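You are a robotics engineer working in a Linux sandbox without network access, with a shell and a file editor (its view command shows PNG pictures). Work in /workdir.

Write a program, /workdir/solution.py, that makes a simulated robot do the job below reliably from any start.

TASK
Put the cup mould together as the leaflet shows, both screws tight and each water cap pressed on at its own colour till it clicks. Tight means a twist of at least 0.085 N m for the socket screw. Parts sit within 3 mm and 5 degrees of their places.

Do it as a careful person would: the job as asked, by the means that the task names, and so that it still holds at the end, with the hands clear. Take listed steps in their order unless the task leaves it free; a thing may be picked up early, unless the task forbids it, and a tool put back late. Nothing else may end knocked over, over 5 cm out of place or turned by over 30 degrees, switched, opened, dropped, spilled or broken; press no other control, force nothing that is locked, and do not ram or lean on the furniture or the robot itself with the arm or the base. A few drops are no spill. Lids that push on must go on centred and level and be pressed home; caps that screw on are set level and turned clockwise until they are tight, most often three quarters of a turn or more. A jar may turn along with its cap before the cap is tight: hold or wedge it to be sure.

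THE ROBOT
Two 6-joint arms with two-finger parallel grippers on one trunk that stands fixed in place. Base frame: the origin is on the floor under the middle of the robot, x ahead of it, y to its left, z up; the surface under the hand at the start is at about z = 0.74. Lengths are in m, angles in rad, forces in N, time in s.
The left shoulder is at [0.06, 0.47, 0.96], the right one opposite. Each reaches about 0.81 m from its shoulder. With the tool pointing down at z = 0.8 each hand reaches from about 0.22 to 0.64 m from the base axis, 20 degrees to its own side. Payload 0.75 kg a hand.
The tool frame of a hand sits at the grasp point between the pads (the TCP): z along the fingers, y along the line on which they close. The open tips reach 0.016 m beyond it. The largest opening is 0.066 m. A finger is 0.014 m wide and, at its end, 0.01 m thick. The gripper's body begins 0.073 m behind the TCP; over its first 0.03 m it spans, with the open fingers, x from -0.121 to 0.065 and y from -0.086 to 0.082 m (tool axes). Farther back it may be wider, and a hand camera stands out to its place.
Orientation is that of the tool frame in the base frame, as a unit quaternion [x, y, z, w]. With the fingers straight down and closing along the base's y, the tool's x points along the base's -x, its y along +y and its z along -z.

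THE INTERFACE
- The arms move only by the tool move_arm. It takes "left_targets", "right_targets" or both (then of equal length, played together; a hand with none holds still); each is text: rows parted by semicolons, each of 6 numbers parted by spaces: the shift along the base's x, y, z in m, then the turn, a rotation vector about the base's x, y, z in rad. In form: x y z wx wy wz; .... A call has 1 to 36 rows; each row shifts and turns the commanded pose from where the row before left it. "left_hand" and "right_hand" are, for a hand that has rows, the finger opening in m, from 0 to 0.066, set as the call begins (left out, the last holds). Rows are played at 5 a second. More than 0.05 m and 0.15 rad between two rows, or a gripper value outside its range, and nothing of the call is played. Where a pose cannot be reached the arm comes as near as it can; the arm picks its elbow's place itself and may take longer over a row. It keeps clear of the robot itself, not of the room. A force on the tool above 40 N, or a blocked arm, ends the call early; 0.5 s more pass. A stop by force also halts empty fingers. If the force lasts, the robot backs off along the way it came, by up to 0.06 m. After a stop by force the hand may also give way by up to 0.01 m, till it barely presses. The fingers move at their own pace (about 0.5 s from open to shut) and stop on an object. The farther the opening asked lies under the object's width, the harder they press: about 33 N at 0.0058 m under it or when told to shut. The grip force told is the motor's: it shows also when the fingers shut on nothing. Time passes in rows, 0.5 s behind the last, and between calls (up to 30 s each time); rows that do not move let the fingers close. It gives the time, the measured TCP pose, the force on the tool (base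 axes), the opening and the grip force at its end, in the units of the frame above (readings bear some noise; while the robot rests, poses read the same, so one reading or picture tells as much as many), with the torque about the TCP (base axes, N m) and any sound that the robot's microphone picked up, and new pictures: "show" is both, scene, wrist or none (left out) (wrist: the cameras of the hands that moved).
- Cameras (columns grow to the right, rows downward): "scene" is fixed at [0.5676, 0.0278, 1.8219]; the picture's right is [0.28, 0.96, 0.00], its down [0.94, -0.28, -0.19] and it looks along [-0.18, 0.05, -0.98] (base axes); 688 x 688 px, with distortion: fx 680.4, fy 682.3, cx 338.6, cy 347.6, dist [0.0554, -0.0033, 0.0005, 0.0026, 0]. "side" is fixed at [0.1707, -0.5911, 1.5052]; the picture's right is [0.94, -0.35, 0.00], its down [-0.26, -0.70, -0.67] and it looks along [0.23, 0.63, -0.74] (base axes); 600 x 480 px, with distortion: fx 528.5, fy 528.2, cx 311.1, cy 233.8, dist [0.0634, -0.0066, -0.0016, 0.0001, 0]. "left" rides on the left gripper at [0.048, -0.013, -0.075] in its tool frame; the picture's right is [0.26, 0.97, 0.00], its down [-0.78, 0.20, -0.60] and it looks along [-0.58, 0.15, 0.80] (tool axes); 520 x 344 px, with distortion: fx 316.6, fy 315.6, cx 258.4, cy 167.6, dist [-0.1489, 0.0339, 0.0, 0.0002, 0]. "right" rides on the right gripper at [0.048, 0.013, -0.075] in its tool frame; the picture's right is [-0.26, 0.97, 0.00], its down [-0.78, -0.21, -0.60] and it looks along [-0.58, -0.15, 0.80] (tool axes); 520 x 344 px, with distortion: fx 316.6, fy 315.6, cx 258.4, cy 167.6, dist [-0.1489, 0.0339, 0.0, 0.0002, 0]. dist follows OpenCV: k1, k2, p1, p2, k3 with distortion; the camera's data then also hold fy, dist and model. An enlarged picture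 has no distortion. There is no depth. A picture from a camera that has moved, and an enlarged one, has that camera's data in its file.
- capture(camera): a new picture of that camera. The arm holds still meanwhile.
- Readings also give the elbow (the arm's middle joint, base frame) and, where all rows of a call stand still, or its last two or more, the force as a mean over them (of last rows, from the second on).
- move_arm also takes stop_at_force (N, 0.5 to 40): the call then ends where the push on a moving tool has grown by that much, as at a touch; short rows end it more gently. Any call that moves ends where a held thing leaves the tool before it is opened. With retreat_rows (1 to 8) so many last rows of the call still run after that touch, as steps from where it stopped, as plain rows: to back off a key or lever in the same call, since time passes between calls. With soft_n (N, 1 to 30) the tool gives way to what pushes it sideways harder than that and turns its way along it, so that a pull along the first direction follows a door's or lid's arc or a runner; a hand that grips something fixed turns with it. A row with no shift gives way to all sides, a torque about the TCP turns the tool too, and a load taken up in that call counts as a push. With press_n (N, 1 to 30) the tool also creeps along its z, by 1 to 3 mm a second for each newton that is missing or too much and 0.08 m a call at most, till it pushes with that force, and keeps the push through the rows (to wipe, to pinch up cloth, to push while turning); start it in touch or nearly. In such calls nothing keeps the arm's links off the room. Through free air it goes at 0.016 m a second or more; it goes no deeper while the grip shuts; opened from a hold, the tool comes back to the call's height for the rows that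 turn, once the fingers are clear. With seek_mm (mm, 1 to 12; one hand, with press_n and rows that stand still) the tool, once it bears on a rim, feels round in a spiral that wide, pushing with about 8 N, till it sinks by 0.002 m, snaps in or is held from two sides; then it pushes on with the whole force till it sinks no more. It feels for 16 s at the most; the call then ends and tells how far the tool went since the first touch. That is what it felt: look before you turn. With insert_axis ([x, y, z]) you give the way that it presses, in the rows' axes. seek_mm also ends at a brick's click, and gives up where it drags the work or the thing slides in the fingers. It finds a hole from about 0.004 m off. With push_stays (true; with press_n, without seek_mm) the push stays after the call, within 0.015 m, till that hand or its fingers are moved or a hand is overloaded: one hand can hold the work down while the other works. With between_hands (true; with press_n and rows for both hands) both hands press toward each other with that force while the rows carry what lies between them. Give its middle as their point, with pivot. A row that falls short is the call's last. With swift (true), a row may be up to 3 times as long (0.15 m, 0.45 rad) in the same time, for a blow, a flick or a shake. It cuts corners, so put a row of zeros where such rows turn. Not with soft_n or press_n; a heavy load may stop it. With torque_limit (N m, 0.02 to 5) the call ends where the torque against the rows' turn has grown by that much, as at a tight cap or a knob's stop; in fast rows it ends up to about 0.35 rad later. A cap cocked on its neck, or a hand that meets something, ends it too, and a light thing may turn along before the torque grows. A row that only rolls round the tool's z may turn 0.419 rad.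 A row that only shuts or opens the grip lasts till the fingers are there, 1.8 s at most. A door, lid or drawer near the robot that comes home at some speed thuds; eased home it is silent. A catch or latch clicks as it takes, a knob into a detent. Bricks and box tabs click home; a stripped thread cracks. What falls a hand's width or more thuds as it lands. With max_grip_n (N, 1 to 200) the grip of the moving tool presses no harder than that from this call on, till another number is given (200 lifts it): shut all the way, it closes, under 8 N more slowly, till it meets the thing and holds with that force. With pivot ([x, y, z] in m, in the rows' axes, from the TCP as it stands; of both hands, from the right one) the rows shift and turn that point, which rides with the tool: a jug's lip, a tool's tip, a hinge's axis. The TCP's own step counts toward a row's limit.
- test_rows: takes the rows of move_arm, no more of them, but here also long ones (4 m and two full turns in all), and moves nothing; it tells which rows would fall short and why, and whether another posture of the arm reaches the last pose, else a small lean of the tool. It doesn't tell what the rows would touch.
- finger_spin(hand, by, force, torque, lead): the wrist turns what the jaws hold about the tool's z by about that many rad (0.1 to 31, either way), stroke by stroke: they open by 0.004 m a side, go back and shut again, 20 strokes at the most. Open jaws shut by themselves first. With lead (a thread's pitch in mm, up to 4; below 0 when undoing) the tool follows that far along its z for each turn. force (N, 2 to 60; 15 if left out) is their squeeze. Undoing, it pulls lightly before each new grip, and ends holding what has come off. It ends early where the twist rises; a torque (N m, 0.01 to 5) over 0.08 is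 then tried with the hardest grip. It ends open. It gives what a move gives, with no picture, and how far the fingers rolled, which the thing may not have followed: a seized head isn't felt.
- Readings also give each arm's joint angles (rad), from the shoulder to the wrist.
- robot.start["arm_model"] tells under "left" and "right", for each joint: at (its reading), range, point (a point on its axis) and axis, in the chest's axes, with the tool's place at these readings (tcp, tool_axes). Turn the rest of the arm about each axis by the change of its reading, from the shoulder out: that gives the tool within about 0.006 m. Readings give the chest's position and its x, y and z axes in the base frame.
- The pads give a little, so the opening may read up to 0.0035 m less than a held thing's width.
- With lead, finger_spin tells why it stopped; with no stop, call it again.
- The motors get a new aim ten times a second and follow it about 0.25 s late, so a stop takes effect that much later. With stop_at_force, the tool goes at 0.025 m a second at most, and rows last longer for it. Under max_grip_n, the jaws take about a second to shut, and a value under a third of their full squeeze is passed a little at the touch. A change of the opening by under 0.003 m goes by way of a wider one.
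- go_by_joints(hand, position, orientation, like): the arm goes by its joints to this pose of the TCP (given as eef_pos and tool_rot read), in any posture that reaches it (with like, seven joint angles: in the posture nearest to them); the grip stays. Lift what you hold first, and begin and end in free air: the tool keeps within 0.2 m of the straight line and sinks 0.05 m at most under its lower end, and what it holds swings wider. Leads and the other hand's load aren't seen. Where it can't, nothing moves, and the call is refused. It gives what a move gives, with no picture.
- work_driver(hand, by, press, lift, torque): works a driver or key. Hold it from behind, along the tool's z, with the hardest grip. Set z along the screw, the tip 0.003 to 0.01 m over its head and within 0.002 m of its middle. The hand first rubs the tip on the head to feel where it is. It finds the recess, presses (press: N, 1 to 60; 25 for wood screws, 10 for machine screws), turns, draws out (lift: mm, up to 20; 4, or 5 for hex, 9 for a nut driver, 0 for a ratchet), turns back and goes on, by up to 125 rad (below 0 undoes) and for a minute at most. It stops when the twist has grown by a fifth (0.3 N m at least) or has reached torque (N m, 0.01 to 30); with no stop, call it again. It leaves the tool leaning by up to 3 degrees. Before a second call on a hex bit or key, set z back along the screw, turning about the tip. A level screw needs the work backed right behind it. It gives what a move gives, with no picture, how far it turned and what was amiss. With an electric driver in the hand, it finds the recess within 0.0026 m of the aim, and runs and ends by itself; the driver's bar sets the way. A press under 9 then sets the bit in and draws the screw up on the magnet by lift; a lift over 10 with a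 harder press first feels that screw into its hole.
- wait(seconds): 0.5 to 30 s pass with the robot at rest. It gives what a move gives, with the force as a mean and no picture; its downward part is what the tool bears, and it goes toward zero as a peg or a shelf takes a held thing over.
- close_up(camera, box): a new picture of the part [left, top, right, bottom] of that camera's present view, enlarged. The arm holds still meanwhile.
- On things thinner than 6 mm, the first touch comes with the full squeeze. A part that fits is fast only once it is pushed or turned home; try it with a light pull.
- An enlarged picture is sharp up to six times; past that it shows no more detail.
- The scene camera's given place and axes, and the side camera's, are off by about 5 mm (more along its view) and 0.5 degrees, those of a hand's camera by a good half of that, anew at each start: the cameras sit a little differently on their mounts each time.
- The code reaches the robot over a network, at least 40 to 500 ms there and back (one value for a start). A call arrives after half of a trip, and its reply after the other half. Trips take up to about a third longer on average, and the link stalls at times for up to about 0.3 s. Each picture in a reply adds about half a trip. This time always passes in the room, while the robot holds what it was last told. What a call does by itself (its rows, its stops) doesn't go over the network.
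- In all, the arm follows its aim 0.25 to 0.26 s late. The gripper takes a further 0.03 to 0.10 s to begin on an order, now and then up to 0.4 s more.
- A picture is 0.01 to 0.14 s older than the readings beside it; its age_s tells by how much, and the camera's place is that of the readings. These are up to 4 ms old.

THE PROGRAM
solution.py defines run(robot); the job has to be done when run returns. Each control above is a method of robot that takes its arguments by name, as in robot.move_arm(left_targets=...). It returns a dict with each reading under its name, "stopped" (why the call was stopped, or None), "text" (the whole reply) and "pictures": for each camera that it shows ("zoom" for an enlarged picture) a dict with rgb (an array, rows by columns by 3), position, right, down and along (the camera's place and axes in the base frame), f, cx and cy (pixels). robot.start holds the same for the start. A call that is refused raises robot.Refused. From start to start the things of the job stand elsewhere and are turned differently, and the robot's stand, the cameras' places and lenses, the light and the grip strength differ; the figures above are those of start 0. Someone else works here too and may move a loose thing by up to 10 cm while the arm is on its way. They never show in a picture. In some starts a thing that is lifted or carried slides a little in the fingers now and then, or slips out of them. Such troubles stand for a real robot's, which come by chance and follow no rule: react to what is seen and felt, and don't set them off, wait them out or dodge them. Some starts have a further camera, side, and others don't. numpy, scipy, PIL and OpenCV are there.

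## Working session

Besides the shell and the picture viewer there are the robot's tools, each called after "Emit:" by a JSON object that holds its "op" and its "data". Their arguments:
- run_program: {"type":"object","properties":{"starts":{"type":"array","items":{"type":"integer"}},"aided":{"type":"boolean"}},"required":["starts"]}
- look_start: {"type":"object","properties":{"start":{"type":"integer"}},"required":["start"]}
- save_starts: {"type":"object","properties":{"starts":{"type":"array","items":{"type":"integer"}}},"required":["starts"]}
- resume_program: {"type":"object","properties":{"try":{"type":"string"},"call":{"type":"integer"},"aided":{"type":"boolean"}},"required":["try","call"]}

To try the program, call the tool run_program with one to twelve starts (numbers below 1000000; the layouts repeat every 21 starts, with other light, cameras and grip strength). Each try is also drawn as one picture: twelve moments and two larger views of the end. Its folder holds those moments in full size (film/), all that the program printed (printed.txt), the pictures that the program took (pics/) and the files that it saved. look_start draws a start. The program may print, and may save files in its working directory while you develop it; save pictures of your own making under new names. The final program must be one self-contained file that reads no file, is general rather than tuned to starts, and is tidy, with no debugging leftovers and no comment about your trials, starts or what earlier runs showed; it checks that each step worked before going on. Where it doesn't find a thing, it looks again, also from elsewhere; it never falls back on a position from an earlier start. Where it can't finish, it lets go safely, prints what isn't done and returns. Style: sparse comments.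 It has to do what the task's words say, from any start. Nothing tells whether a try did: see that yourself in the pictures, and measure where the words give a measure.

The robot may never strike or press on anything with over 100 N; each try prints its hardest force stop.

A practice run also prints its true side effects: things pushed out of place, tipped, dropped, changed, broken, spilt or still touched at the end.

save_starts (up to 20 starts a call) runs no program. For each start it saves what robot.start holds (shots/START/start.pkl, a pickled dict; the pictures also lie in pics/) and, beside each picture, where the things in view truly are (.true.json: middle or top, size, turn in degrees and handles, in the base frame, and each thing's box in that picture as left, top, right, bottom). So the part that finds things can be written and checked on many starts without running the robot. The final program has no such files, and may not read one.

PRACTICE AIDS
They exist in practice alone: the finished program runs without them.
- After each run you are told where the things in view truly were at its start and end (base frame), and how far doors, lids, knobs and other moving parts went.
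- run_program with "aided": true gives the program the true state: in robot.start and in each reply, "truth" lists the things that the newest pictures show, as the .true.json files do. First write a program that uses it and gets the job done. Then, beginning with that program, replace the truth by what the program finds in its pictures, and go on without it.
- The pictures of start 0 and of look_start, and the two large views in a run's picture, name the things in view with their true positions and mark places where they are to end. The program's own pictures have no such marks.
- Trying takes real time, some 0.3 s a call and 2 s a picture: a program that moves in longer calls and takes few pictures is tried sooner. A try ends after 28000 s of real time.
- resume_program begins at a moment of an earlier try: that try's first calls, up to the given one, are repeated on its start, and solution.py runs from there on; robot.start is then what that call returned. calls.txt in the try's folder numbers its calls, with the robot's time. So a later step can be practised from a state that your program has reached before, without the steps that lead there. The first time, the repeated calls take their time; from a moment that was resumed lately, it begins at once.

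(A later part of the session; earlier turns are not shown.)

```bash
cd /workdir; cat my/p1_a.txt; cat my/p1_b.txt; ps aux | grep python | head; wc -l src/*; cat src/job.py
```

```text
[0 p0 0s 11r 12c]    time for screw {7: 92, 6: 72, 5: 64, 4: 39, 3: 34, 2: 28, 1: 23, 0: 16}
[0 p0 0s 14r 15c]    time for screw {7: 25, 6: 16, 5: 12, 4: 9, 3: 8, 2: 7, 1: 6, 0: 5}
0 [0.46 0.03] screw:l36/4/1@0[-19. 118.]->[-210.   60.] screw:l29/0/1@0[17. 90.]->[-390.  140.] core:r46/2/6 insert:r15/0/9 insert:l8/0/9 45
[0 p0 0s 51r 45c]    time for screw {7: 17, 6: 19, 5: 18, 4: 17, 3: 16, 2: 15, 1: 15, 0: 14}
[0 p0 0s 13r 13c]    time for screw {7: 47, 6: 48, 5: 45, 4: 43, 3: 40, 2: inf, 1: inf, 0: inf}
[0 p0 0s 14r 15c]    time for screw {7: 11, 6: 10, 5: 10, 4: 8, 3: 7, 2: 6, 1: 6, 0: 5}
16 [0.46 0.03] screw:l22/0/0@0[-7. 93.]->[-270.   80.] screw:l36/14/1@3[  8. 158.]->[-350.   60.] insert:l8/0/9 insert:r15/1/9 48
[0 p0 0s 52r 47c]    time for screw {7: 89, 6: 43, 5: 38, 4: 19, 3: 17, 2: 14, 1: 11, 0: 7}
agent    28550  0.0  0.0   7696  3240 ?        S    05:14   0:00 timeout 500 python3 dev/p1.py 0 7 2 5 13
agent    28552  0.0  0.0   7696  3228 ?        S    05:14   0:00 timeout 500 python3 dev/p1.py 16 18 1 12 15
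agent    28598  0.0  0.0   4320  2620 ?        S    05:15   0:00 grep python
   382 src/arm.py
    31 src/exp_common.py
    33 src/exp_common2.py
   213 src/find.py
   262 src/fitter.py
   297 src/job.py
    98 src/kin.py
   259 src/order.py
    52 src/parts.py
   331 src/plan.py
   251 src/scout.py
   178 src/shapes.py
   200 src/vision.py
   404 src/world.py
  2991 total


THREAD_TURNS, PITCH = 4, 0.001
# The twist is reckoned from the motors, so it must read well over the 0.085 N m that are asked for.
TIGHT, AMPLE = 0.2, 0.27
SIXTH, PLAY = np.radians([60, 8])


class Job(Fitter):
    """Builds the mould in the leaflet's order."""

    def __init__(self, robot):
        super().__init__(robot)
        self.planner = self.key_plan = self.worker = self.key_yaw = self.was = self.unread = None
        self.seated, self.places, self.strokes = [], [], Counter()

    def run_in(self, screw):
        """Turns the screw down by strokes of the whole hand about its axis, till the fingers slide on it."""
        arm, hold, yaws = self.planner.strokes(screw)
        log("run in", arm.side, np.degrees(hold.lean), np.degrees(yaws[[0, -1]]), hold.tool[:3, 3])  #D
        plate, opening = self.world.top(), hold.openings[0]
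        place, screw.heading, firm = (inv(plate.T) @ screw.T)[:, 3], None, False

        def at(yaw, height=0.0):
            screw.T[:2, 3] = (plate.T @ place)[:2]
            return upright(yaw, [*screw.T[:2, 3], TABLE + SCREW_HOME + height]) @ hold.tool

        self.travel(arm, arm.way_up(at(yaws[0], 0.012)), opening)
        arm.opening, arm.retreat = opening, (0.02, 0)
        while self.strokes[screw, "hand"] < 60:
            self.strokes[screw, "hand"] += 1
            left = 2 * np.pi * THREAD_TURNS - screw.turned
            screw.T[2, 3] = TABLE + SCREW_HOME + PITCH * max(left / 2 / np.pi, 0)
            view, head = self.sight(arm, screw), apply(screw.T, 0.021 * UP)
            if left < 0:
                near, before = arm.enlarge(view, head, 0.03), screw.heading
                keep("socket", CALLS[3], screw.T.copy(), near)  #D
                screw.heading, clear = socket_heading(near, screw.T, [arm.own_fingers()])
                log("   heading", np.degrees(screw.heading).round(1), round(clear, 2))  #D
                if firm and before is not None and abs(wrap(6 * (screw.heading - before))) < 1:
                    self.seated.append(screw)
                    log("NOTE seated", np.degrees(screw.turned).round())  #D
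                    return self.withdraw(arm)
            height = max(screw.T[2, 3] - TABLE - SCREW_HOME - 0.001, 0.0007)
            arm.line(at(yaws[0], height + 0.001), 0.004)
            arm.settle(at(yaws[0], height), head, SNUG * (1, 1, 0.8, 1, 1, 1), 4 if left > 0 else 7)
            arm.relax(0)
            log("   shut", arm.width, (small_motion(arm.tool() @ inv(at(yaws[0])), head) * 1e3).round(1))  #D
            yaw, bite = yaws[0], 0.0065 < arm.width < 0.0108
            firm = bite and (arm.tool() - at(yaw, height))[2, 3] < 0.0016
            if bite:
                span = left + 0.6 if left >= 0 else SIXTH / 2 + 0.01
                arm.go([at(y, height) for y in yaws[1:] if yaws[0] - y < span], free=False)
                yaw -= wrap(yaws[0] - yaw_of(arm.tool() @ inv(hold.tool)) - 2) + 2
                screw.turned += yaws[0] - yaw
            log("   turned", np.degrees(screw.turned).round(), arm.width, arm.read("contact_force"), arm.read("wrist_torque"), (small_motion(arm.tool() @ inv(at(yaw)), head) * 1e3).round(1))  #D
            arm.relax(opening)
            arm.go([at(yaw, 0.006), *(at(y, 0.012) for y in np.linspace(yaw, yaws[0], 2 + int((yaws[0] - yaw) / 0.14)))])
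        raise Trouble("the screw does not run down")

    def hand_over(self, giver, hold):
        taker = self.other(giver)
        self.travel(giver, [self.planner.meeting(giver, taker, hold) @ inv(giver.grip)])
        giver.check_grip(giver.view())
        stance = Stance(0, HALF_TURN, hold.openings[0], LOOK_BACK, (0, 0))
        self.take(giver.load, Plan(0, taker, hold, stance, stance))

    def fetch_key(self):
        """Gives the arm that holds the key ready for work."""
        key = self.world.one("key")
        if not any(arm.load for arm in self.arms):
            self.key_plan, self.worker = self.planner.key_plans(self.seated)
            log("key", self.key_plan.arm.side, np.degrees(self.key_plan.hold.lean), self.key_plan.take, self.worker and np.degrees(self.worker[1].lean))  #D
            self.wanted, self.key_yaw = key, yaw_of(key.T @ self.key_plan.take.turn)
            self.take(key, self.key_plan)
        if self.worker and self.key_plan.arm.load:
            self.hand_over(self.key_plan.arm, self.worker[1])
        return next(arm for arm in self.arms if arm.load)

    def tighten(self, screw):
        """Turns the seated screw on with the key, a little at a time, till the twist has risen or the stroke ends."""
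        def twist():
            shaft = (arm.held() - arm.tool())[:3, 3] * (1, 1, 0)
            return (arm.read("wrist_torque") - np.cross(shaft, arm.read("contact_force")))[2]

        arm = self.fetch_key()
        yaws = self.planner.key_stroke(arm, arm.hold, screw)[1]
        self.strokes[screw, "key"] += 1
        if yaws is None or self.strokes[screw, "key"] > 14:
            raise Trouble("the key does not get the screw tight")
        start = yaws[0] - (yaws[0] - screw.heading) % SIXTH
        heads = [upright(yaw, apply(screw.T, SCREW * UP)) for yaw in np.arange(start, yaws[-1] - 0.01, -PLAY / 2)]
        log("stroke", np.degrees([yaws[0], start, yaws[-1]]).round())  #D
        self.travel(arm, arm.way_up(raised(heads[0], 0.025) @ inv(arm.grip)))
        arm.go([raised(heads[0], 0.025) @ pose(rz(turn)) @ inv(arm.grip) for turn in (PLAY / 2, PLAY, PLAY, PLAY / 2, 0)])
        idle = twist()
        log("   idle", round(idle, 3), arm.read("wrist_torque"))  #D
        self.sight(arm)
        arm.retreat = (0.02, 0)
        self.peck(arm, screw, heads[0], heads[::5] + heads[-1:])
        depth, self.unread = (arm.held() - heads[0])[2, 3], screw
        for head in heads[2:]:
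            arm.go([raised(head, depth) @ inv(arm.grip)], free=False, push=4.0)
            screw.twist = twist() - idle
            log("   turned", round(screw.twist, 3), self.off(arm, head), arm.read("contact_force"), arm.read("wrist_torque"), arm.width)  #D
            if screw.twist > AMPLE or wrap(yaw_of(arm.held()) - yaw_of(head)) > 0.045:
                break
        log("NOTE twist", round(screw.twist, 2), np.degrees(start - yaw_of(head)).round())  #D
        self.ease_out(arm)
        self.withdraw(arm)

    def ease_out(self, arm):
        """Takes the twist off the key and wiggles it out of the socket."""
        arm.relax()
        start = arm.held()
        turns = np.r_[0.6 * PLAY, [1.2 * PLAY] * 2, 1.2 * PLAY + 0.05 * np.sin(np.arange(17) * np.pi / 2)]
        heights = np.r_[0, 0, 0, np.linspace(0, 0.01, 17)]
        poses = [raised(start, height) @ pose(rz(turn)) @ inv(arm.grip) for turn, height in zip(turns, heights)]
        arm.go(poses[:3], free=False)
        log("   turned back", self.off(arm, start), arm.read("contact_force"), arm.read("wrist_torque"), arm.width)  #D
        arm.go(poses[3:], free=False)
        log("   eased out", self.off(arm, start), arm.read("contact_force"), arm.read("wrist_torque"), arm.width)  #D

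    def read_socket(self, screw):
        """Reads the heading of the screw's socket, for the next stroke of the key."""
        arm, head = min(self.arms, key=lambda a: a.load is not None), apply(screw.T, SCREW * UP)
        self.park(self.other(arm))
        vantages = list(self.vantages(arm, head, [self.other(arm).tool()]))
        if not vantages:
            raise Trouble("no way to see the screw")
        self.travel(arm, [min(vantages, key=lambda v: v[1][2] / (v[1] @ v[1]))[0]], OPEN)
        near = arm.enlarge(self.sight(arm, screw), head, 0.03)
        keep("socket", CALLS[3], screw.T.copy(), near)  #D
        screw.heading, self.unread = socket_heading(near, screw.T, [])[0], None
        log("NOTE heading", np.degrees(screw.heading).round(1))  #D

    def return_key(self):
        arm, stance, holder = self.key_plan.arm, self.key_plan.take, self.world.one("holder")
        if not arm.load:
            self.hand_over(self.other(arm), self.key_plan.hold)
        key, home = arm.load, upright(self.key_yaw, apply(holder.T, IN_HOLDER[:3, 3]))
        mouth = raised(home, (HOLDER - KEY_FOOT) * MM)
        self.travel(arm, arm.way_up(raised(mouth, 0.02) @ inv(arm.grip)))
        self.sight(arm)
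        arm.retreat = stance.way
        self.peck(arm, holder, mouth, [home])
        self.lower(arm, home)
        self.park(self.other(arm))
        self.let_go(arm, stance, home)
        self.look_at(arm, key)
        self.wanted = None
        self.withdraw(arm)

    def carry_out(self, move):
        arm, thing = move.plan.arm, move.thing
        log(thing.kind, arm.side, np.degrees(move.plan.hold.lean).round(), [(round(s.cost, 1), round(yaw_of(s.turn), 2), *np.round([s.opening, s.back, *s.way], 3).tolist()) for s in move.plan[3:]], thing.T[:3, 3], move.goal[:3, 3], move.final)  #D
        self.wanted, self.was = thing, Thing(thing.kind, thing.T)
        arm.mishaps[thing.kind, move.plan.hold.lean] += 1
        self.take(thing, move.plan)
        (self.fit if move.final else self.stand)(arm, move.plan.put, move.goal)
        arm.mishaps[thing.kind, move.plan.hold.lean] -= 1
        self.wanted = None

    def pull_free(self, arm):
        """Lifts the load clear. A part that sticks in the mould or in the rack is left there."""
        try:
            self.withdraw(arm)
        except Trouble:
            thing = arm.load
            if thing.kind == "key":
                self.ease_out(arm)
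            elif gap(apply(arm.held(), thing.solids[0].skin), self.world.bodies(thing)).min() < 0:
                thing.T, arm.load, arm.retreat = arm.held(), None, (0, LOOK_BACK)

    def free_hands(self):
        """Takes the hands away from the work, and sets down the part that they still hold."""
        for arm in self.out[:]:
            if arm.load and not arm.lost_load():
                self.pull_free(arm)
            elif arm.load:
                arm.load.T, arm.load = arm.held(), None
            if not arm.load:
                arm.relax(max(arm.opening, arm.width))
            self.withdraw(arm)
        for arm in self.arms:
            if arm.load and arm.load.loose:
                self.stand(arm, *self.planner.refuge(arm))
                self.wanted = None

    def recover(self):
        """Clears the hands and finds again the thing that they were at."""
        self.free_hands()
        world, thing = self.world, self.wanted
        if thing and not any(arm.load for arm in self.arms):
            if thing.kind == "key":
                self.clear_view()
                whole = world.picture("scene")
                world.find_key(whole, world.tiles("scene", whole))
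            elif thing in world.things and not thing.placed:
                world.things.remove(thing)
                world.lost = [self.was, thing]
                world.on_mould = gap(np.r_[thing.middle[:2], TABLE][None], [world.one("base").body])[0] < 0.02
                self.places = [t.middle for t in world.lost][:1 + (np.linalg.norm(thing.middle - self.was.middle) > 0.08)]
            self.wanted = None
        if world.missing() and not any(arm.load for arm in self.arms):
            world.upset.update(world.missing())
            self.search(self.places)
            world.on_mould = True

    def next_move(self, stage):
        """Where there seems to be no way to a part, its place is doubted."""
        try:
            return self.planner.next_move(stage)
        except Trouble:
            for thing in self.planner.waiting(STEPS[stage].kind)[-1:]:
                self.wanted = self.was = thing
                self.world.not_there += [thing] * (not thing.examined)
            raise

    def advance(self, stage):
        """Takes the next action of this step of the leaflet; False when none is left."""
        screws = [t for t in self.world.things if t.kind == "screw" and t.placed]
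        loose, slack = [t for t in screws if t not in self.seated], [t for t in screws if t.twist < TIGHT]
        if self.planner.goals(STEPS[stage].kind):
            self.carry_out(self.next_move(stage))
        elif loose:
            self.run_in(loose[0])
        elif self.unread in slack:
            self.read_socket(self.unread)
        elif slack:
            self.tighten(slack[0])
        elif any(arm.load for arm in self.arms):
            self.return_key()
        else:
            return False
        return True

    def assemble(self):
        for stage in range(len(STEPS)):
            troubles, troubled, busy = 0, False, True
            while busy:
                try:
                    if troubled:
                        self.recover()
                    troubled = False
                    busy = self.advance(stage)
                except Trouble as trouble:
                    log("TROUBLE", trouble)  #D
                    troubles, troubled = troubles + 1, True
                    if troubles > 9:
                        raise

    def prepare(self):
        self.clear_view()
        self.world.find_parts(*self.world.find_fixtures("scene"))
        log("missing", self.world.missing())  #D
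        for arm in self.arms:
            self.calibrate(arm)
        self.search()
        self.planner = Planner(self.world, self.arms)

    def undone(self):
        things = self.world.things
        left = [f"fitting the {kind}" for kind in STAGE if sum(t.placed and t.kind == kind for t in things) < COUNT[kind]]
        left += ["tightening the screws"] * (sum(t.twist >= TIGHT for t in things) < 2)
        return ", ".join(left or ["putting the key back"])

    def put_down(self, arm):
        """Lowers the load onto whatever lies under it, and lets go."""
        bottom = apply(arm.held(), arm.load.solids[-1].skin)[:, 2].min()
        with suppress(Trouble):
            arm.line(raised(arm.tool(), TABLE - bottom), 0.005, free=False, stop_at_force=15)
        self.let_go(arm, NO_STANCE._replace(back=LOOK_BACK), arm.held())

    def finish(self):
        """Leaves both hands empty and clear of the work."""
        for attempt in range(5):
            with suppress(Trouble, self.robot.Refused):
                for arm in self.arms:
                    if arm.load and attempt > 1:
                        self.put_down(arm)
                self.free_hands()
                if any(arm.load for arm in self.arms):
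                    self.return_key()
                for arm in self.out[:]:
                    self.park(arm)
                return

    def work(self):
        try:
            self.prepare()
            self.assemble()
        except (Trouble, self.robot.Refused) as trouble:
            log("NOTE gave up:", trouble)  #D
            print(f"Gave up: {trouble}. Not done: {self.undone()}.")
        finally:
            self.finish()
```

```bash
cd /workdir; cat dev/ed.py; cat dev/final.py; cat dev/build.py; cat src/fitter.py
```

```text
def sub(f,a,b,n=1):
    s=open(f).read(); assert s.count(a)>=1,(f,a); assert n==0 or s.count(a)==n,(f,a,s.count(a)); open(f,'w').write(s.replace(a,b))
def between(f,a,b,new):
    s=open(f).read(); assert s.count(a)==1,(f,a,s.count(a)); i=s.index(a); j=s.index(b,i+1) if b else len(s); open(f,'w').write(s[:i]+new+s[j:])
import re,sys
s=open('dev/head.py').read()+''.join(open(f'src/{n}.py').read() for n in('kin','shapes','parts','vision','find','world','arm','plan','order','scout','fitter','job'))
s=''.join(l for l in s.splitlines(True) if not l.rstrip().endswith('#D'))
s='"""Puts the cup mould together: finds the parts by their edges, plans holds, and fits each part under the cameras."""\n'+s+'\n\ndef run(robot):\n    Job(robot).work()\n'
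s=re.sub(r'\n{3,}(?=    )','\n\n',re.sub(r'\n{4,}','\n\n\n',s))
assert not re.search(r'\b(log|keep|snapshot|tell_truth)\(',s.replace('np.log(',''))
compile(s,'solution.py','exec'); open(sys.argv[1] if len(sys.argv)>1 else 'solution.py','w').write(s)
import sys
main=sys.argv[1] if len(sys.argv)>1 else 'dev/main.py'
files=['dev/head.py']+[f'src/{n}.py' for n in('kin','shapes','parts','vision','find','world')]+['dev/log.py']+[f'src/{n}.py' for n in('arm','plan','order','scout','fitter','job')]+[main]
s=''.join(open(f).read() for f in files)
open('solution.py','w').write(s); compile(s,'solution.py','exec')


PECKS = 24
COARSE = np.array([0.002, 0.002, 0.001, 0.03, 0.03, 0.03])
SNUG = np.array([0.001, 0.001, 0.0008, 0.02, 0.02, 0.03])
FINE = np.array([0.0005, 0.0005, 0.0015, 0.012, 0.012, 0.05])


class Fitter(Scout):
    """Takes things up and puts them in their places."""

    def take(self, thing, plan):
        arm, kind, hold, stance = plan.arm, thing.kind, plan.hold, plan.take
        turn, giver = stance.turn, self.other(arm)

        def part():
            return thing.T @ turn

        self.travel(arm, arm.way_up(backed(part() @ hold.tool, LOOK_BACK), 0, stance.back - LOOK_BACK), stance.opening)
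        arm.opening, arm.retreat = stance.opening, (0, stance.back - LOOK_BACK)
        self.look_at(arm, thing)
        arm.line(backed(part() @ hold.tool, 0.02), 0.012)
        arm.retreat = (0, stance.back - 0.02)
        self.look_at(arm, thing, 6)
        tool = part() @ hold.tool
        arm.retreat = (0, stance.back)
        self.close_in(arm, thing, tool, COARSE if hold.width > 0.015 and stance.cost < 5 else SNUG)
        log("   at grasp", (small_motion(arm.tool() @ inv(tool), apply(tool, PINCH)) * 1e3).round(1))  #D
        arm.set_fingers(0)
        log("   gripped", arm.width, arm.read("gripper_force"), (small_motion(arm.tool() @ inv(tool), apply(tool, PINCH)) * 1e3).round(1))  #D
        if not -0.0045 < arm.width - hold.width < 0.002:
            raise Trouble(f"the fingers missed the {kind}")
        grip = inv(hold.tool)
        grip[[0, 2], 3] = (inv(arm.tool()) @ part())[[0, 2], 3]
        arm.load, arm.hold, arm.grip, arm.retreat, arm.shown = thing, hold, grip, stance.way, 1.0
        arm.first_grip = grip  #D
        if giver.load is thing:
            self.let_go(giver, stance, arm.held())
            self.withdraw(giver)
        self.withdraw(arm)
        log("   lifted", arm.width, arm.read("contact_force"))  #D
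        arm.check_grip(arm.view())

    def close_in(self, arm, thing, tool, slack):
        """Brings the open fingers round a part; in a tight place they come down where there is most room."""
        pinch, bodies = apply(tool, PINCH), self.world.bodies(None if thing.round else thing)
        P = apply_each(np.array([tool, backed(tool, 0.006)]), hand_points(arm.side, arm.opening, 4)).reshape(-1, 3)
        shifts = grid((tool[:3, 0], 0.0041, 0.001), (tool[:3, 1], 0.0021, 0.001))
        room = gap(P[gap(P, bodies, 0.01) < 0.009] + shifts[:, None], bodies, 0.004).min(1, initial=0.004)
        beside = pose(p=shifts[(room - 0.2 * np.linalg.norm(shifts, axis=1)).argmax()]) @ tool
        log("   room", round(room[len(room) // 2] * 1e3, 1), round(room.max() * 1e3, 1), ((beside - tool)[:3, 3] * 1e3).round(1))  #D
        tight = room[len(room) // 2] < 0.0035
        for attempt in range(3):
            if attempt or tight:
                arm.line(backed(beside, 0.014), 0.005, free=not attempt)
                arm.settle(backed(beside, 0.014), pinch, SNUG * (1, 1, 2, 1, 1, 1), 5)
            arm.line(backed(beside, 0.003), 0.005, free=not tight)
            if any(arm.settle(tool, pinch, widen * slack, 4, not tight and widen == 1) for widen in (1, 1.5, 2 + 0.7 * attempt)):
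                return
            log("NOTE not settled", (small_motion(arm.tool() @ inv(tool), pinch) * 1e3).round(1))  #D
        raise Trouble("the fingers do not get round the part")

    def withdraw(self, arm):
        """Leaves by the way that was planned, gently at first."""
        way = arm.way_up(arm.tool(), *arm.retreat)
        if len(way) > 1:
            gentle = [T for A, B in zip(way, way[1:3]) for T in straight(A, B, 0.005)]
            arm.go(gentle + way[3:], free=False)
        arm.retreat = (0, 0)

    def off(self, arm, goal):  #D
        x = small_motion(inv(goal) @ arm.held(), np.zeros(3))  #D
        return np.r_[x[:3] * 1e3, np.degrees(x[3:])].round(2)  #D

    def let_go(self, arm, stance, T):
        arm.load.T, arm.load, arm.retreat = T, None, (0, stance.back)
        with suppress(Trouble):
            arm.relax()
        arm.set_fingers(stance.opening)
        arm.line(backed(arm.tool(), 0.04), 0.008, free=False)
        arm.retreat = (0, stance.back - 0.04)

    def stand(self, arm, stance, spot):
        """Sets the part down on the table."""
        thing, T = arm.load, spot @ stance.turn

        def height():
            return (arm.held() - T)[2, 3]

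        def look():
            view = arm.view()
            arm.check_grip(view)
            arm.locate(view, self.world.bodies(thing, self.world.one("leaflet")), [thing.body], doubt=0.001)

        self.travel(arm, arm.way_up(raised(T, 0.016) @ inv(arm.grip)))
        look()
        for _ in range(4):
            arm.settle(raised(T, 0.004) @ inv(arm.grip), T[:3, 3], np.array([0.003, 0.003, 0.0015, 0.012, 0.012, 0.05]), 8)
            T[:2, 3] = arm.held()[:2, 3]
            for _ in range(4):
                if height() > 0.0004:
                    arm.line(raised(arm.tool(), -0.0003 - height()), 0.002, free=False)
                    log("   lowered", self.off(arm, T), arm.read("contact_force"))  #D
            look()
            log("   standing", self.off(arm, T))  #D
            if height() < 0.002 and (thing.round and thing.fallen or arm.held()[2, :3] @ T[2, :3] > np.cos(0.04)):
                break
        x = small_motion(arm.held() @ inv(T), T[:3, 3]) * (1, 1, 0, 0, 0, 1)
        self.let_go(arm, stance, motion(x, T[:3, 3]) @ T)
        self.look_at(arm, thing)
        self.withdraw(arm)

    def aim_at(self, arm, mouth, slack, tries=4):
        """Holds the load over the mouth, on the line along which the shoulder will lower it."""
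        point = mouth[:3, 3]
        for height in (0.003, None):
            height = height or max(arm.held()[2, 3] - point[2], 0.001)
            arm.settle(pose(p=height * arm.slant(point)) @ mouth @ inv(arm.grip), point, slack, tries)
        log("   ready", self.off(arm, mouth), (((arm.held()[:3, 3] - point) - arm.slant(point) * (arm.held()[2, 3] - point[2]))[:2] * 1e3).round(2))  #D

    def lower(self, arm, seat):
        """Lowers the load toward its seat for as long as it goes."""
        before = np.inf
        while 0.001 < (arm.held() - seat)[2, 3] < before - 0.003:
            before = (arm.held() - seat)[2, 3]
            arm.line(raised(seat, max(before - 0.011, 0)) @ inv(arm.grip), 0.003, free=False)
            log("   down", self.off(arm, seat), arm.read("contact_force"))  #D

    def peck(self, arm, target, mouth, then):
        """Sets the tip of a thin thing on the mouth of its hole again and again, till it sinks in.

        The other hand watches, keeping clear of the poses that the thing is then to take."""
        point, unseen = mouth[:3, 3], 0
        arm.line(raised(mouth, 0.009) @ inv(arm.grip), 0.005)
        posts = self.posts(arm, point, [T @ inv(arm.grip) for T in then])
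        self.watch(arm, target, point, posts)
        log("   hovering", self.off(arm, mouth))  #D
        for attempt in range(PECKS):
            self.aim_at(arm, mouth, FINE * (0.8, 0.8, 0.7, 1.5, 1.5, 0.6))
            arm.dip(point, arm.held()[2, 3] - point[2] + 0.003)
            log("   dipped", self.off(arm, mouth), arm.read("contact_force"))  #D
            unseen = 0 if self.watch(arm, target, point, posts) else unseen + 1
            x, y, z = arm.held()[:3, 3] - point
            log("   pecked", self.off(arm, mouth))  #D
            if not unseen and z < -0.0016 and np.hypot(x, y) < (0.0035 if z < -0.004 else 0.002):
                log("NOTE pecks", arm.load.kind, target.kind, attempt + 1)  #D
                return
            for _ in range(3):
                if arm.held()[2, 3] < point[2] + 0.0012:
                    arm.dip(point, arm.held()[2, 3] - point[2] - 0.003)
            if unseen > 2:
                break
        raise Trouble(f"the {arm.load.kind} does not go into its hole")

    def fit(self, arm, stance, goal):
        """Puts the part into the mould: it is rubbed round the rim till it sinks, and then pressed home."""
        thing, base = arm.load, self.world.one("base")
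        step, plate, cap = STEPS[STAGE[thing.kind]], thing.kind in PLATES, "cap" in thing.kind
        rim = (step.rim - step.foot) * MM
        host = base if plate or cap else self.world.top()
        half_turns = round((yaw_of(host.T) - yaw_of(base.T)) / np.pi)
        level = upright(yaw_of(base.T) + np.pi * half_turns, [*base.T[:2, 3], host.T[2, 3]])
        place = inv(level) @ goal @ stance.turn
        slack = FINE * (1, 1, 1, 1, 1, 0.12) * 1.5 if plate else FINE
        clicks = arm.clicks

        def seat(height=0.0):
            return raised(host.T @ place, height)

        def off():
            return (arm.held() - seat())[:3, 3]

        def height():
            return off()[2] + 0.05 * plate * abs(arm.held()[2, 0])

        def inside():
            return height() < rim - 0.004 and np.hypot(*off()[:2]) < 0.007

        def cocked():
            return arm.held()[2, 2] < np.cos(0.035)

        def rub_in():
            anew = True
            for attempt in range(12):
                if anew:
                    arm.line(seat(rim + 0.005) @ inv(arm.grip), 0.005, free=attempt == 0)
                    self.sight(arm)
                    log("   hover", self.off(arm, seat()))  #D
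                    self.aim_at(arm, seat(rim), slack, 3)
                    arm.dip(seat(rim)[:3, 3], off()[2] - rim + 0.0005)
                    log("   touch", self.off(arm, seat()), arm.read("contact_force"))  #D
                arm.rub(arm.held()[:3, 3], 6 + attempt % 3, 0.001 + 0.0004 * min(attempt, 6), -off() * (1, 1, 0))
                log("   rubbed", self.off(arm, seat()), arm.read("contact_force"))  #D
                self.sight(arm)
                log("   now at", self.off(arm, seat()))  #D
                if inside():
                    log("NOTE slow fit", thing.kind, attempt) if attempt > 2 else 0  #D
                    return
                anew = attempt % 3 == 2 or cocked()
            raise Trouble(f"the {thing.kind} does not go in")

        def press_home():
            for push in (6, 10, 14, 18, 22, 26) if cap else (6, 9, 12):
                self.lower(arm, seat())
                arm.rub(arm.held()[:3, 3], push, 0.00017 * min(push - 6, 6), -off() * (1, 1, 0) * (push > 6))
                log("   pressed", push, self.off(arm, seat()), arm.read("contact_force"))  #D
                self.sight(arm)
                log("   sits", self.off(arm, seat()))  #D
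                if arm.clicks > clicks if cap else height() < 0.0015 + 0.0001 * (push - 6):
                    return True
                if cap and push > 6 and height() > 0.0035 or plate and cocked():
                    break
            return False

        self.travel(arm, arm.way_up(seat(max(stance.way[0], rim + 0.014)) @ inv(arm.grip)))
        self.sight(arm)
        arm.retreat, home = (stance.way[0], 0), False
        try:
            if thing.kind == "screw":
                self.peck(arm, host, seat(rim), [seat()])
                self.lower(arm, seat(0.001))
                self.park(self.other(arm))
            else:
                for _ in range(5 if cap else 1):
                    if not home:
                        rub_in()
                        home = press_home()
        except Trouble:
            if not (arm.lost_load() or inside()):
                raise
        self.let_go(arm, stance, arm.held())
        self.confirm(arm, thing, seat(), arm.clicks > clicks if cap else home)
        self.withdraw(arm)

    def confirm(self, arm, thing, seat, pressed):
        """Checks in a picture, and if in doubt from elsewhere too, that the part which was let go sits in its place."""
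        starts, top = (seat,) if pressed else (seat, raised(seat, (thing.T - seat)[2, 3]), thing.T), apply(seat, thing.solids[0].hi * UP)

        def fits(view):
            others = [*self.world.bodies(thing), arm.own_fingers()]
            for T in starts:
                D, share, _ = align(view, [(thing.solids, T)], others, T[:3, 3], [0.0005, 0.0005, 0.004, 0.01, 0.01, 0.005],
                                    (12, 8, 6, 4, 3, 2, 2))
                yield share, D @ T

        share, T = max(fits(self.sight(arm, thing)), key=first)
        log("   placed", thing.kind, pressed, round(share, 2), (small_motion(T @ inv(seat), seat[:3, 3]) * 1e3).round(1))  #D
        if share < (0.3 if pressed else 0.55):
            self.withdraw(arm)
            found = [(0, T)]
            for post in well_apart(list(self.vantages(arm, top, [self.other(arm).tool()], thing)), 2):
                self.travel(arm, [post], OPEN)
                found += fits(arm.enlarge(self.sight(arm, thing), top, 0.16))
            share, T = max(found, key=first)
            log("NOTE second look", thing.kind, round(share, 2), (small_motion(T @ inv(seat), seat[:3, 3]) * 1e3).round(1))  #D
            if share < 0.5:
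                raise Trouble(f"the {thing.kind} is not in its place")
        x, y, z = (T - seat)[:3, 3]
        thing.placed = pressed or "cap" not in thing.kind and max(np.hypot(x, y), z) < 0.0022
        thing.T, self.wanted = seat if thing.placed else T, None
        if not thing.placed:
            raise Trouble(f"the {thing.kind} does not go home")
```

```bash
cd /workdir; cat src/arm.py
```

```text
OPEN = 0.066
PINCH = np.array([0.0041, 0, 0.0125])
TRAVEL = TABLE + 0.185
REACH = 0.596
STAND = (0.17, 0.825)
LOWEST = np.array([-1.75, -1.6, 0.48, -3.0, 0.22, -3.0])
HIGHEST = np.array([1.75, 1.21, 3.0, 3.0, 2.15, 3.0])
BAND = np.array([1.8, 12.5, 6.5, 2.2, 2.8, 3.0]) * 1e-3
GIVE = np.array([0, 2.1, 1.9, 14, 7.7, 0]) * 1e-3
JERK = np.array([0.8, 2.0, 2.2, 0.9, 1.7, 1.0]) * 1e-3
TICK = 1.534e-3
LOCAL = np.array([0.0005] * 3 + [0.0012] * 3)
ERRORS = np.r_[0.02, 0.012, 0.012, 0.06, 0.04, 0.04, [0.007] * 3, [0.002] * 3, LOCAL]


class Trouble(Exception):
    """A step did not work."""


def lever(r):
    """Carries a small motion, shift and turn, over to a point r away."""
    return np.block([[np.eye(3), np.cross(np.eye(3), r).T], [np.zeros((3, 3)), np.eye(3)]])


def raised(T, height):
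    return pose(p=height * UP) @ T


def backed(T, distance):
    return T @ pose(p=-distance * UP)


def spaced(length):
    return np.linspace(0, length, 1 + int(np.ceil(length / 0.015)))


def straight(A, B, step):
    x = small_motion(B @ inv(A), A[:3, 3])
    n = 1 + int(max(np.linalg.norm(x[:3]) / step, np.linalg.norm(x[3:]) / 0.11))
    return [motion(x * k / n, A[:3, 3]) @ A for k in range(1, n + 1)]


class Arm:
    """One arm. It learns its joints' friction from the readings, and where the hand truly is from pictures."""

    def __init__(self, robot, side):
        self.robot, self.side, self.reading = robot, side, robot.start
        self.load = self.hold = self.grip = self.shown = None
        self.push, self.opening, self.retreat, self.clicks, self.mishaps = 0.0, OPEN, (0, 0), 0, Counter()
        self.aim = fk(side, self.q + 0.7 * self.sag(self.q))
        self.band = BAND.copy()
        self.friction_cov = np.array([np.diag([0.004, b / 5]) ** 2 for b in BAND])
        self.errors, self.cov = np.zeros(18), np.diag(ERRORS ** 2)
        told = pose(Rotation.from_quat(self.read("tool_rot")).as_matrix(), self.read("eef_pos"))
        self.mount = inv(told) @ View(robot.start["pictures"][side]).T

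    def read(self, name):
        return self.reading[f"{self.side}_{name}"]

    @property
    def q(self):
        return np.delete(self.read("joint angles"), 2) * JOINT_SIGN[self.side]

    @property
    def width(self):
        return self.read("gripper_width")

    def sag(self, q):
        """How far each joint's aim must lead to bear the weight of the arm and its load, and to push down."""
        T, points, axes = chain(self.side, q)
        load = (MASS.get(self.load.kind, 0) if self.load else 0) - self.push / 9.81
        masses = ((0.8, points[1:3].mean(0), 1), (0.7, points[2:4].mean(0), 2), (1.2, apply(T, -0.12 * UP), 5),
                  (load, apply(T, PINCH), 5))
        return GIVE * sum(9.81 * m * (np.cross(at - points, UP) * axes).sum(1) * (np.arange(6) <= last)
                          for m, at, last in masses)

    def tool(self, q=None):
        e = self.errors
        T = motion(e[6:12], SHOULDER[self.side]) @ fk(self.side, (self.q if q is None else q) + e[:6])
        return motion(e[12:], T[:3, 3]) @ T

    def held(self):
        return self.tool() @ self.grip

    def nominal(self, T):
        T = T.copy()
        T[..., :3, 3] -= self.errors[12:15]
        T[..., :3, :3] = rot(-self.errors[15:]) @ T[..., :3, :3]
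        return inv(motion(self.errors[6:12], SHOULDER[self.side])) @ T

    def joints(self, T):
        return ik(self.side, self.nominal(T)) - self.errors[:6]

    def meets_body(self, T):
        """Whether the hand comes near the robot's stand or the arm's own foot."""
        T, foot = self.nominal(T), SHOULDER[self.side]
        meets, near = np.array(np.linalg.norm(wrist(self.side, T)[..., :2], axis=-1) < 0.2), T[..., 0, 3] < 0.41
        x, y, z = np.moveaxis(apply_each(T[near], hand_points(self.side, OPEN, 30)).astype(np.float32), -1, 0)
        stand = np.hypot(np.maximum(x - STAND[0], 0), np.maximum(z - STAND[1], 0)) < 0.032
        meets[near] |= (stand | (np.hypot(x - foot[0], y - foot[1]) < 0.125)).any(-1)
        return meets

    def reaches(self, T):
        q = self.joints(T)
        fit = np.array(((q > LOWEST) & (q < HIGHEST)).all(-1) & (q[..., 2] + self.errors[2] > LOWEST[2]))
        fit[fit] = ~self.meets_body(T[fit])
        return fit

    def slopes(self, q, point):
        """How the hand moves at the point with each of the hidden errors."""
        to_point = lever(point - fk(self.side, q)[:3, 3])
        return np.hstack([to_point @ jacobian(self.side, q), lever(point - SHOULDER[self.side]), to_point])

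    def learn(self, q, point, x, C):
        """Takes in that the hand was seen x, with covariance C, away from where it was thought to be."""
        H = self.slopes(q, point)
        gain = self.cov @ H.T @ np.linalg.inv(H @ self.cov @ H.T + C)
        self.errors = self.errors + gain @ x
        self.cov = self.cov - gain @ H @ self.cov

    def forget(self, before, after):
        keep = np.r_[np.ones(12), np.full(6, np.exp(-np.linalg.norm(after - before) / 0.5))]
        self.errors, self.cov = self.errors * keep, self.cov * np.outer(keep, keep)
        J = jacobian(self.side, after) * (after != before) * 0.3 * TICK
        self.cov[12:, 12:] += np.diag((1 - keep[12:] ** 2) * LOCAL ** 2) + J @ J.T

    def call(self, control, **arguments):
        before = self.q
        try:
            self.reading = control(**arguments)
        except self.robot.Refused as refusal:
            self.lose_aim()
            raise Trouble(f"the {self.side} arm refused: {refusal}") from None
        heard = "".join(re.findall("heard.*", self.reading["text"]))
        self.clicks += ("click" in heard or "snap" in heard) - ("pop" in heard)
        self.forget(before, self.q)

    def lose_aim(self):
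        """A stop sets the aim to the measured pose, from which the arm sinks as far as friction lets it."""
        self.push = 0.0
        sag = self.sag(self.q)
        self.aim = fk(self.side, self.q + sag - np.clip(sag, -self.band, self.band))
        self.friction_cov[:, 0, 0] = (2 * BAND + 0.005) ** 2

    def play(self, aims, opening=None, **options):
        rows = []
        for T in aims:
            x = small_motion(T @ inv(self.aim), self.aim[:3, 3])
            n = 1 + int(max(np.linalg.norm(x[:3]) / 0.049, np.linalg.norm(x[3:]) / 0.148))
            rows += [" ".join(f"{v:.7f}" for v in x / n)] * n
            self.aim = T
        if opening is not None:
            options[f"{self.side}_hand"] = float(np.clip(opening, 0, OPEN))
        for i in range(0, len(rows), 36):
            self.call(self.robot.move_arm, **{f"{self.side}_targets": ";".join(rows[i:i + 36])}, **options)
            if self.reading["stopped"] or "out of reach" in self.reading["text"]:
                self.lose_aim()
                raise Trouble(f"the {self.side} arm was stopped: {self.reading['stopped'] or 'out of reach'}")

    def follow(self, path, opening=None, free=True, push=0.0, **options):
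        """Goes through these joint angles, each joint's aim leading by what its friction takes, and eases to rest."""
        start = last = self.q
        aims = [ik(self.side, self.aim)]
        command, way = aims[0] - self.sag(start), np.zeros(6)
        self.push = push
        for q in path:
            moves = np.abs(q - last) > 0.3 * TICK
            way = np.where(moves, np.sign(q - last), way)
            last = np.where(moves, q, last)
            command = np.where(moves, q + way * self.band, command)
            aims.append(command + self.sag(last))
        while np.abs(aims[-1] - aims[-2]).max() > 0.004:
            aims.insert(-1, (aims[-1] + aims[-2]) / 2)
        self.play([fk(self.side, q) for q in aims[1:] + aims[-1:]], opening, **options)
        LOG.append((self.side, free, start, last, way, command, self.q, self.band.copy(), len(path)))  #D
        if free and not push:
            self.learn_friction(command - self.q - way * self.band, way, np.linalg.norm(last - start))

    def learn_friction(self, misses, way, distance):
        command = ik(self.side, self.aim)
        for j, P in enumerate(self.friction_cov):
            P += np.diag([0.003, 0.05 * BAND[j]]) ** 2 * (0.01 + min(distance, 1.5))
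            if way[j]:
                h = np.array([1, way[j]])
                gain = P @ h / (h @ P @ h + (2 * JERK[j]) ** 2)
                command[j] -= gain[0] * misses[j]
                self.band[j] = np.clip(self.band[j] + gain[1] * misses[j], 0.5 * BAND[j], 1.7 * BAND[j])
                P -= np.outer(gain, h @ P)
        self.aim = fk(self.side, command)

    def go(self, poses, opening=None, free=True, **options):
        self.follow([self.joints(T) for T in poses], opening, free, **options)

    def line(self, T, step=0.02, opening=None, free=True, **options):
        self.go(straight(self.tool(), T, step), opening, free, **options)

    def rub(self, point, push, radius, shift=np.zeros(3)):
        """Pushes down while the point slides by shift and circles. Shoulder and elbow keep their aims."""
        joints = [0, 3, 4, 5]
        J = self.slopes(self.q, point)[:, joints] * np.array([1, 1, 0.3, 0.05, 0.05, 0.08])[:, None]
        steps = np.zeros((6, 3))
        steps[joints] = np.linalg.pinv(J)[:, :3]
        sizes = np.r_[0, 0, 0.5, [1] * 9, 0.5, 0] if radius else np.zeros(3)
        places = [shift * min(1, k / 3) + radius * size * rz(k * np.pi / 4)[:, 0] for k, size in enumerate(sizes)]
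        self.follow([self.q + steps @ p for p in places], free=False, push=push)

    def slant(self, point):
        """How the point moves, for each unit that it rises, when the shoulder alone moves."""
        way = self.slopes(self.q, point)[:3, 1]
        return way / way[2]

    def dip(self, point, depth):
        """Lowers the point by the shoulder alone, so that the other joints add no scatter."""
        step = -depth / self.slopes(self.q, point)[2, 1] * np.eye(6)[1]
        self.follow([self.q + k * step for k in (0.5, 1)], free=False)

    def relax(self, opening=None):
        self.push = 0.0
        self.play([fk(self.side, self.q + self.sag(self.q))] * 2, opening)

    def set_fingers(self, opening, **options):
        self.play([self.aim] * 2, opening, **options)

    def settle(self, T, point, slack, tries, free=True):
        """Brings the hand to T, within slack at the point, by as few joints as will do: each adds its own scatter."""
        for attempt in range(tries + 1):
            error = small_motion(T @ inv(self.tool()), point) / slack
            if np.linalg.norm(error) < 1 or attempt == tries:
                return np.linalg.norm(error) < 1
            J = self.slopes(self.q, point)[:, :6] / slack[:, None]
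            options = []
            for joints in (list(c) for n in range(1, 7) for c in combinations(range(6), n)):
                step = np.zeros(6)
                step[joints] = np.linalg.lstsq(J[:, joints], error, rcond=None)[0]
                options.append((((error - J @ step) ** 2).sum() + ((J * JERK)[:, joints] ** 2).sum(), step))
            self.follow([self.q + min(options, key=first)[1]], free=free)

    def polar(self, T):
        """The wrist's bearing and distance from the shoulder, the tool's height, its heading off that bearing, its lean."""
        x, y, _ = wrist(self.side, T)
        bearing, heading = np.arctan2(y, x), np.arctan2(-T[0, 1], T[1, 1])
        lean = np.arctan2(T[:3, 2] @ rz(heading)[:, 0], -T[2, 2])
        roll = ik(self.side, T)[5]
        return np.array([bearing, np.hypot(x, y), T[2, 3], wrap(heading - bearing + roll) - roll, lean])

    def from_polar(self, c):
        R = tool_rot(c[0] + c[3], c[4])
        return pose(R, [*(SHOULDER[self.side] + c[1] * rz(c[0])[:, 0] + HAND * R[:, 2])[:2], c[2]])

    def ascent(self, T, height):
        """Poses from T straight up by height, drawn in where that is out of reach."""
        poses = np.array([raised(T, z) for z in spaced(max(height, 0))])
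        W = wrist(self.side, self.nominal(poses))
        out, most = np.hypot(W[:, 0], W[:, 1]), np.clip(np.linalg.norm(W[0]), REACH, REACH + 0.002)
        poses[:, :2, 3] -= W[:, :2] * np.maximum(1 - np.sqrt(most ** 2 - W[:, 2] ** 2) / out, 0)[:, None]
        return list(poses)

    def way_up(self, T, lift=0.0, back=0.0):
        """Poses from T up by lift, back along the fingers, and on up to travelling height."""
        way = self.ascent(T, lift)
        way += [backed(way[-1], d) for d in spaced(back)[1:]]
        long = self.load is not None and (self.load.kind == "key" or self.load.overturned)
        return way + self.ascent(way[-1], TRAVEL + 0.035 * long - way[-1][2, 3])[1:]

    def sweep(self, *stations):
        poses = []
        for a, b in zip(stations, stations[1:]):
            d = np.abs(b - a)
            n = 1 + int(max(np.hypot(0.7 * d[0], np.hypot(d[1], d[2])) / 0.04, (d[0] + d[3] + d[4]) / 0.13))
            poses += [self.from_polar(a + (b - a) * k / n) for k in range(1, n + 1)]
        return poses

    def folded(self, bearing):
        """A resting pose near the shoulder; the bearing counts outward."""
        bearing *= np.sign(SHOULDER[self.side][1])
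        return pose(tool_rot(bearing), SHOULDER[self.side] + rz(bearing) @ (0.26, 0, 0.02))

    def shadow(self, T, eye):
        """The share of the table that the arm, with its hand at T, hides from the eye."""
        joints = chain(self.side, ik(self.side, T))[1]
        P = np.vstack([np.linspace(a, b, 8) for a, b in zip(joints[1:4], [*joints[2:4], T[:3, 3]])])
        rays = grid((X, 0.24, 0.02), (Y, 0.5, 0.02)) + (0.48, 0, TABLE) - eye
        misses = np.linalg.norm(np.cross(rays[:, None], P - eye), axis=2).min(1) / np.linalg.norm(rays, axis=1)
        return np.mean(misses < 0.07)

    def view(self):
        view = View(self.robot.capture(camera=self.side)["pictures"][self.side])
        view.q, view.told = self.q, view.T
        view.T = self.tool() @ self.mount
        snapshot(self)  #D
        return view

    def enlarge(self, view, point, width):
        """An enlarged picture, about that wide at the point, of the view just taken."""
        extent = np.array([view.w, view.h]) * np.clip(width / pixel_size(view, point) / view.w, 1 / 6, 1)
        corner = np.clip(view.project(point) - extent / 2, 0, (view.w, view.h) - extent)
        box = [int(b) for b in (*corner, *(corner + extent))]
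        near = View(self.robot.close_up(camera=self.side, box=box)["pictures"]["zoom"])
        near.T = view.T @ inv(view.told) @ near.T
        return near

    def own_fingers(self, q=None):
        return fingers(self.width, 1.0), self.tool(q)

    def calibrate_mount(self, views):
        """Finds where the camera truly sits on the hand from the open fingers in its pictures."""
        shape, here = fingers(self.width), np.eye(4)
        shifts, found = grid(*[(e, 0.011, 0.001) for e in np.eye(3)]), []
        for view in views:
            view.T = self.mount
        E = outline(views[0], shape, here)
        start = shifts[sum(shift_scores(view, E, here, shifts, 3) for view in views).argmax()]
        for view in views:
            D = align(view, [(shape, here)], [], self.mount[:3, 3], [0.003] * 3 + [0.005] * 3, start=np.r_[start, 0, 0, 0])[0]
            found.append(small_motion(D, self.mount[:3, 3]))
        self.mount = inv(motion(np.median(found, 0), self.mount[:3, 3])) @ self.mount

    def lost_load(self):
        return self.width < self.hold.width - 0.0055

    def feel_load(self):
        if self.lost_load():
            raise Trouble(f"the {self.load.kind} has slipped from the fingers")

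    def check_grip(self, view, hiding=()):
        """Measures how the part sits in the fingers; if it shows worse than before, it may have slid."""
        self.feel_load()
        thing, tool = self.load, self.tool()
        held, pinch, across = tool @ self.grip, apply(tool, PINCH), tool[:3, 1]
        up = held[:3, 2] if abs(held[:3, 2] @ across) < 0.9 else tool[:3, 2]
        up = -up if up @ tool[:3, 2] > 0 else up
        ahead = np.cross(across, up)
        shifts = [0.0008 * ahead, 0.0001 * across, 0.0006 * up]
        turns = [0.002 * ahead, 0.015 * across, (1e-6 if thing.round else 0.003) * up]
        spread = np.array([np.r_[s, 0, 0, 0] for s in shifts] + [np.r_[0, 0, 0, t] for t in turns]).T

        def fit(reaches, rise=0.0, tilt=0.0):
            T = motion(np.r_[rise * up, tilt * across], pinch) @ held
            D, share, _ = align(view, [(thing.solids, T)], [self.own_fingers(), *hiding], pinch, spread, reaches, spacing=2.0)
            return share, D @ T

        share, T = fit((3, 2, 2))
        if share < min(self.shown - 0.06, 0.8) or share < 0.55:
            starts = [(rise, 0) for rise in np.arange(0.006, -0.02, -0.003)] + [(0, tilt) for tilt in (-0.14, -0.07, 0.07, 0.14)]
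            other = max((fit((8, 6, 4, 3, 2, 2), *start) for start in starts), key=first)
            log("   wide", round(share, 2), round(other[0], 2), (small_motion(other[1] @ inv(held), pinch) * 1e3).round(1))  #D
            if other[0] > share + 0.06:
                share, T = other
        thing.T, self.grip, self.shown = T, inv(tool) @ T, share
        x = small_motion(inv(self.first_grip) @ self.grip, np.zeros(3))  #D
        log("   in hand", round(share, 2), (x[:3] * 1e3).round(2), np.degrees(x[3:]).round(2))  #D

    def locate(self, view, bodies, hiding=(), doubt=0.0):
        """Finds the hand from where known things show in its picture; doubt is how well they are known."""
        view.T = self.tool(view.q) @ self.mount
        eye, hiding = view.T[:3, 3], [self.own_fingers(view.q), *hiding]
        E = scene_outline(view, bodies, hiding, 7)
        if len(E) < 40:
            return 0.0
        H = self.slopes(view.q, eye)
        prior = 4 * H @ self.cov @ H.T + np.diag([(doubt + 0.0004) ** 2] * 3 + [0.001 ** 2] * 3)
        shift, turn = (np.sqrt(np.trace(prior[k, k]) / 3) for k in (slice(3), slice(3, 6)))
        reach = min(0.04, 1.5 * (shift + 0.2 * turn))
        start, reaches = np.zeros(6), (8, 6, 4, 3, 2, 2)
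        if reach > 0.005:
            right, down, along = view.T[:3, :3].T
            shifts = grid((right, reach, 0.003), (down, reach, 0.003), (along, reach / 2, 0.007))
            fits = []
            for spin in grid((along, min(0.11, 1.5 * turn), 0.035)):
                scores = shift_scores(view, E, motion(np.r_[0, 0, 0, spin], eye), shifts, 6)
                fits.append((scores.max(), np.r_[shifts[scores.argmax()], spin]))
            start, reaches = max(fits, key=first)[1], (14, 12, 10, *reaches)
            prior += np.diag([0.003 ** 2] * 3 + [0.015 ** 2] * 3)
        D, share, C = align(view, bodies, hiding, eye, np.linalg.cholesky(prior), reaches, start)
        x = small_motion(inv(D), eye)
        log("   locate", len(E), round(share, 2), (small_motion(inv(D), self.tool(view.q)[:3, 3]) * 1e3).round(1), round(reach * 1e3, 1))  #D
        if share > 0.55:
            self.learn(view.q, eye, x, C + np.diag([doubt ** 2 + 1e-9] * 3 + [(2 * doubt) ** 2 + 1e-8] * 3))
            view.T = self.tool(view.q) @ self.mount
        return share
```

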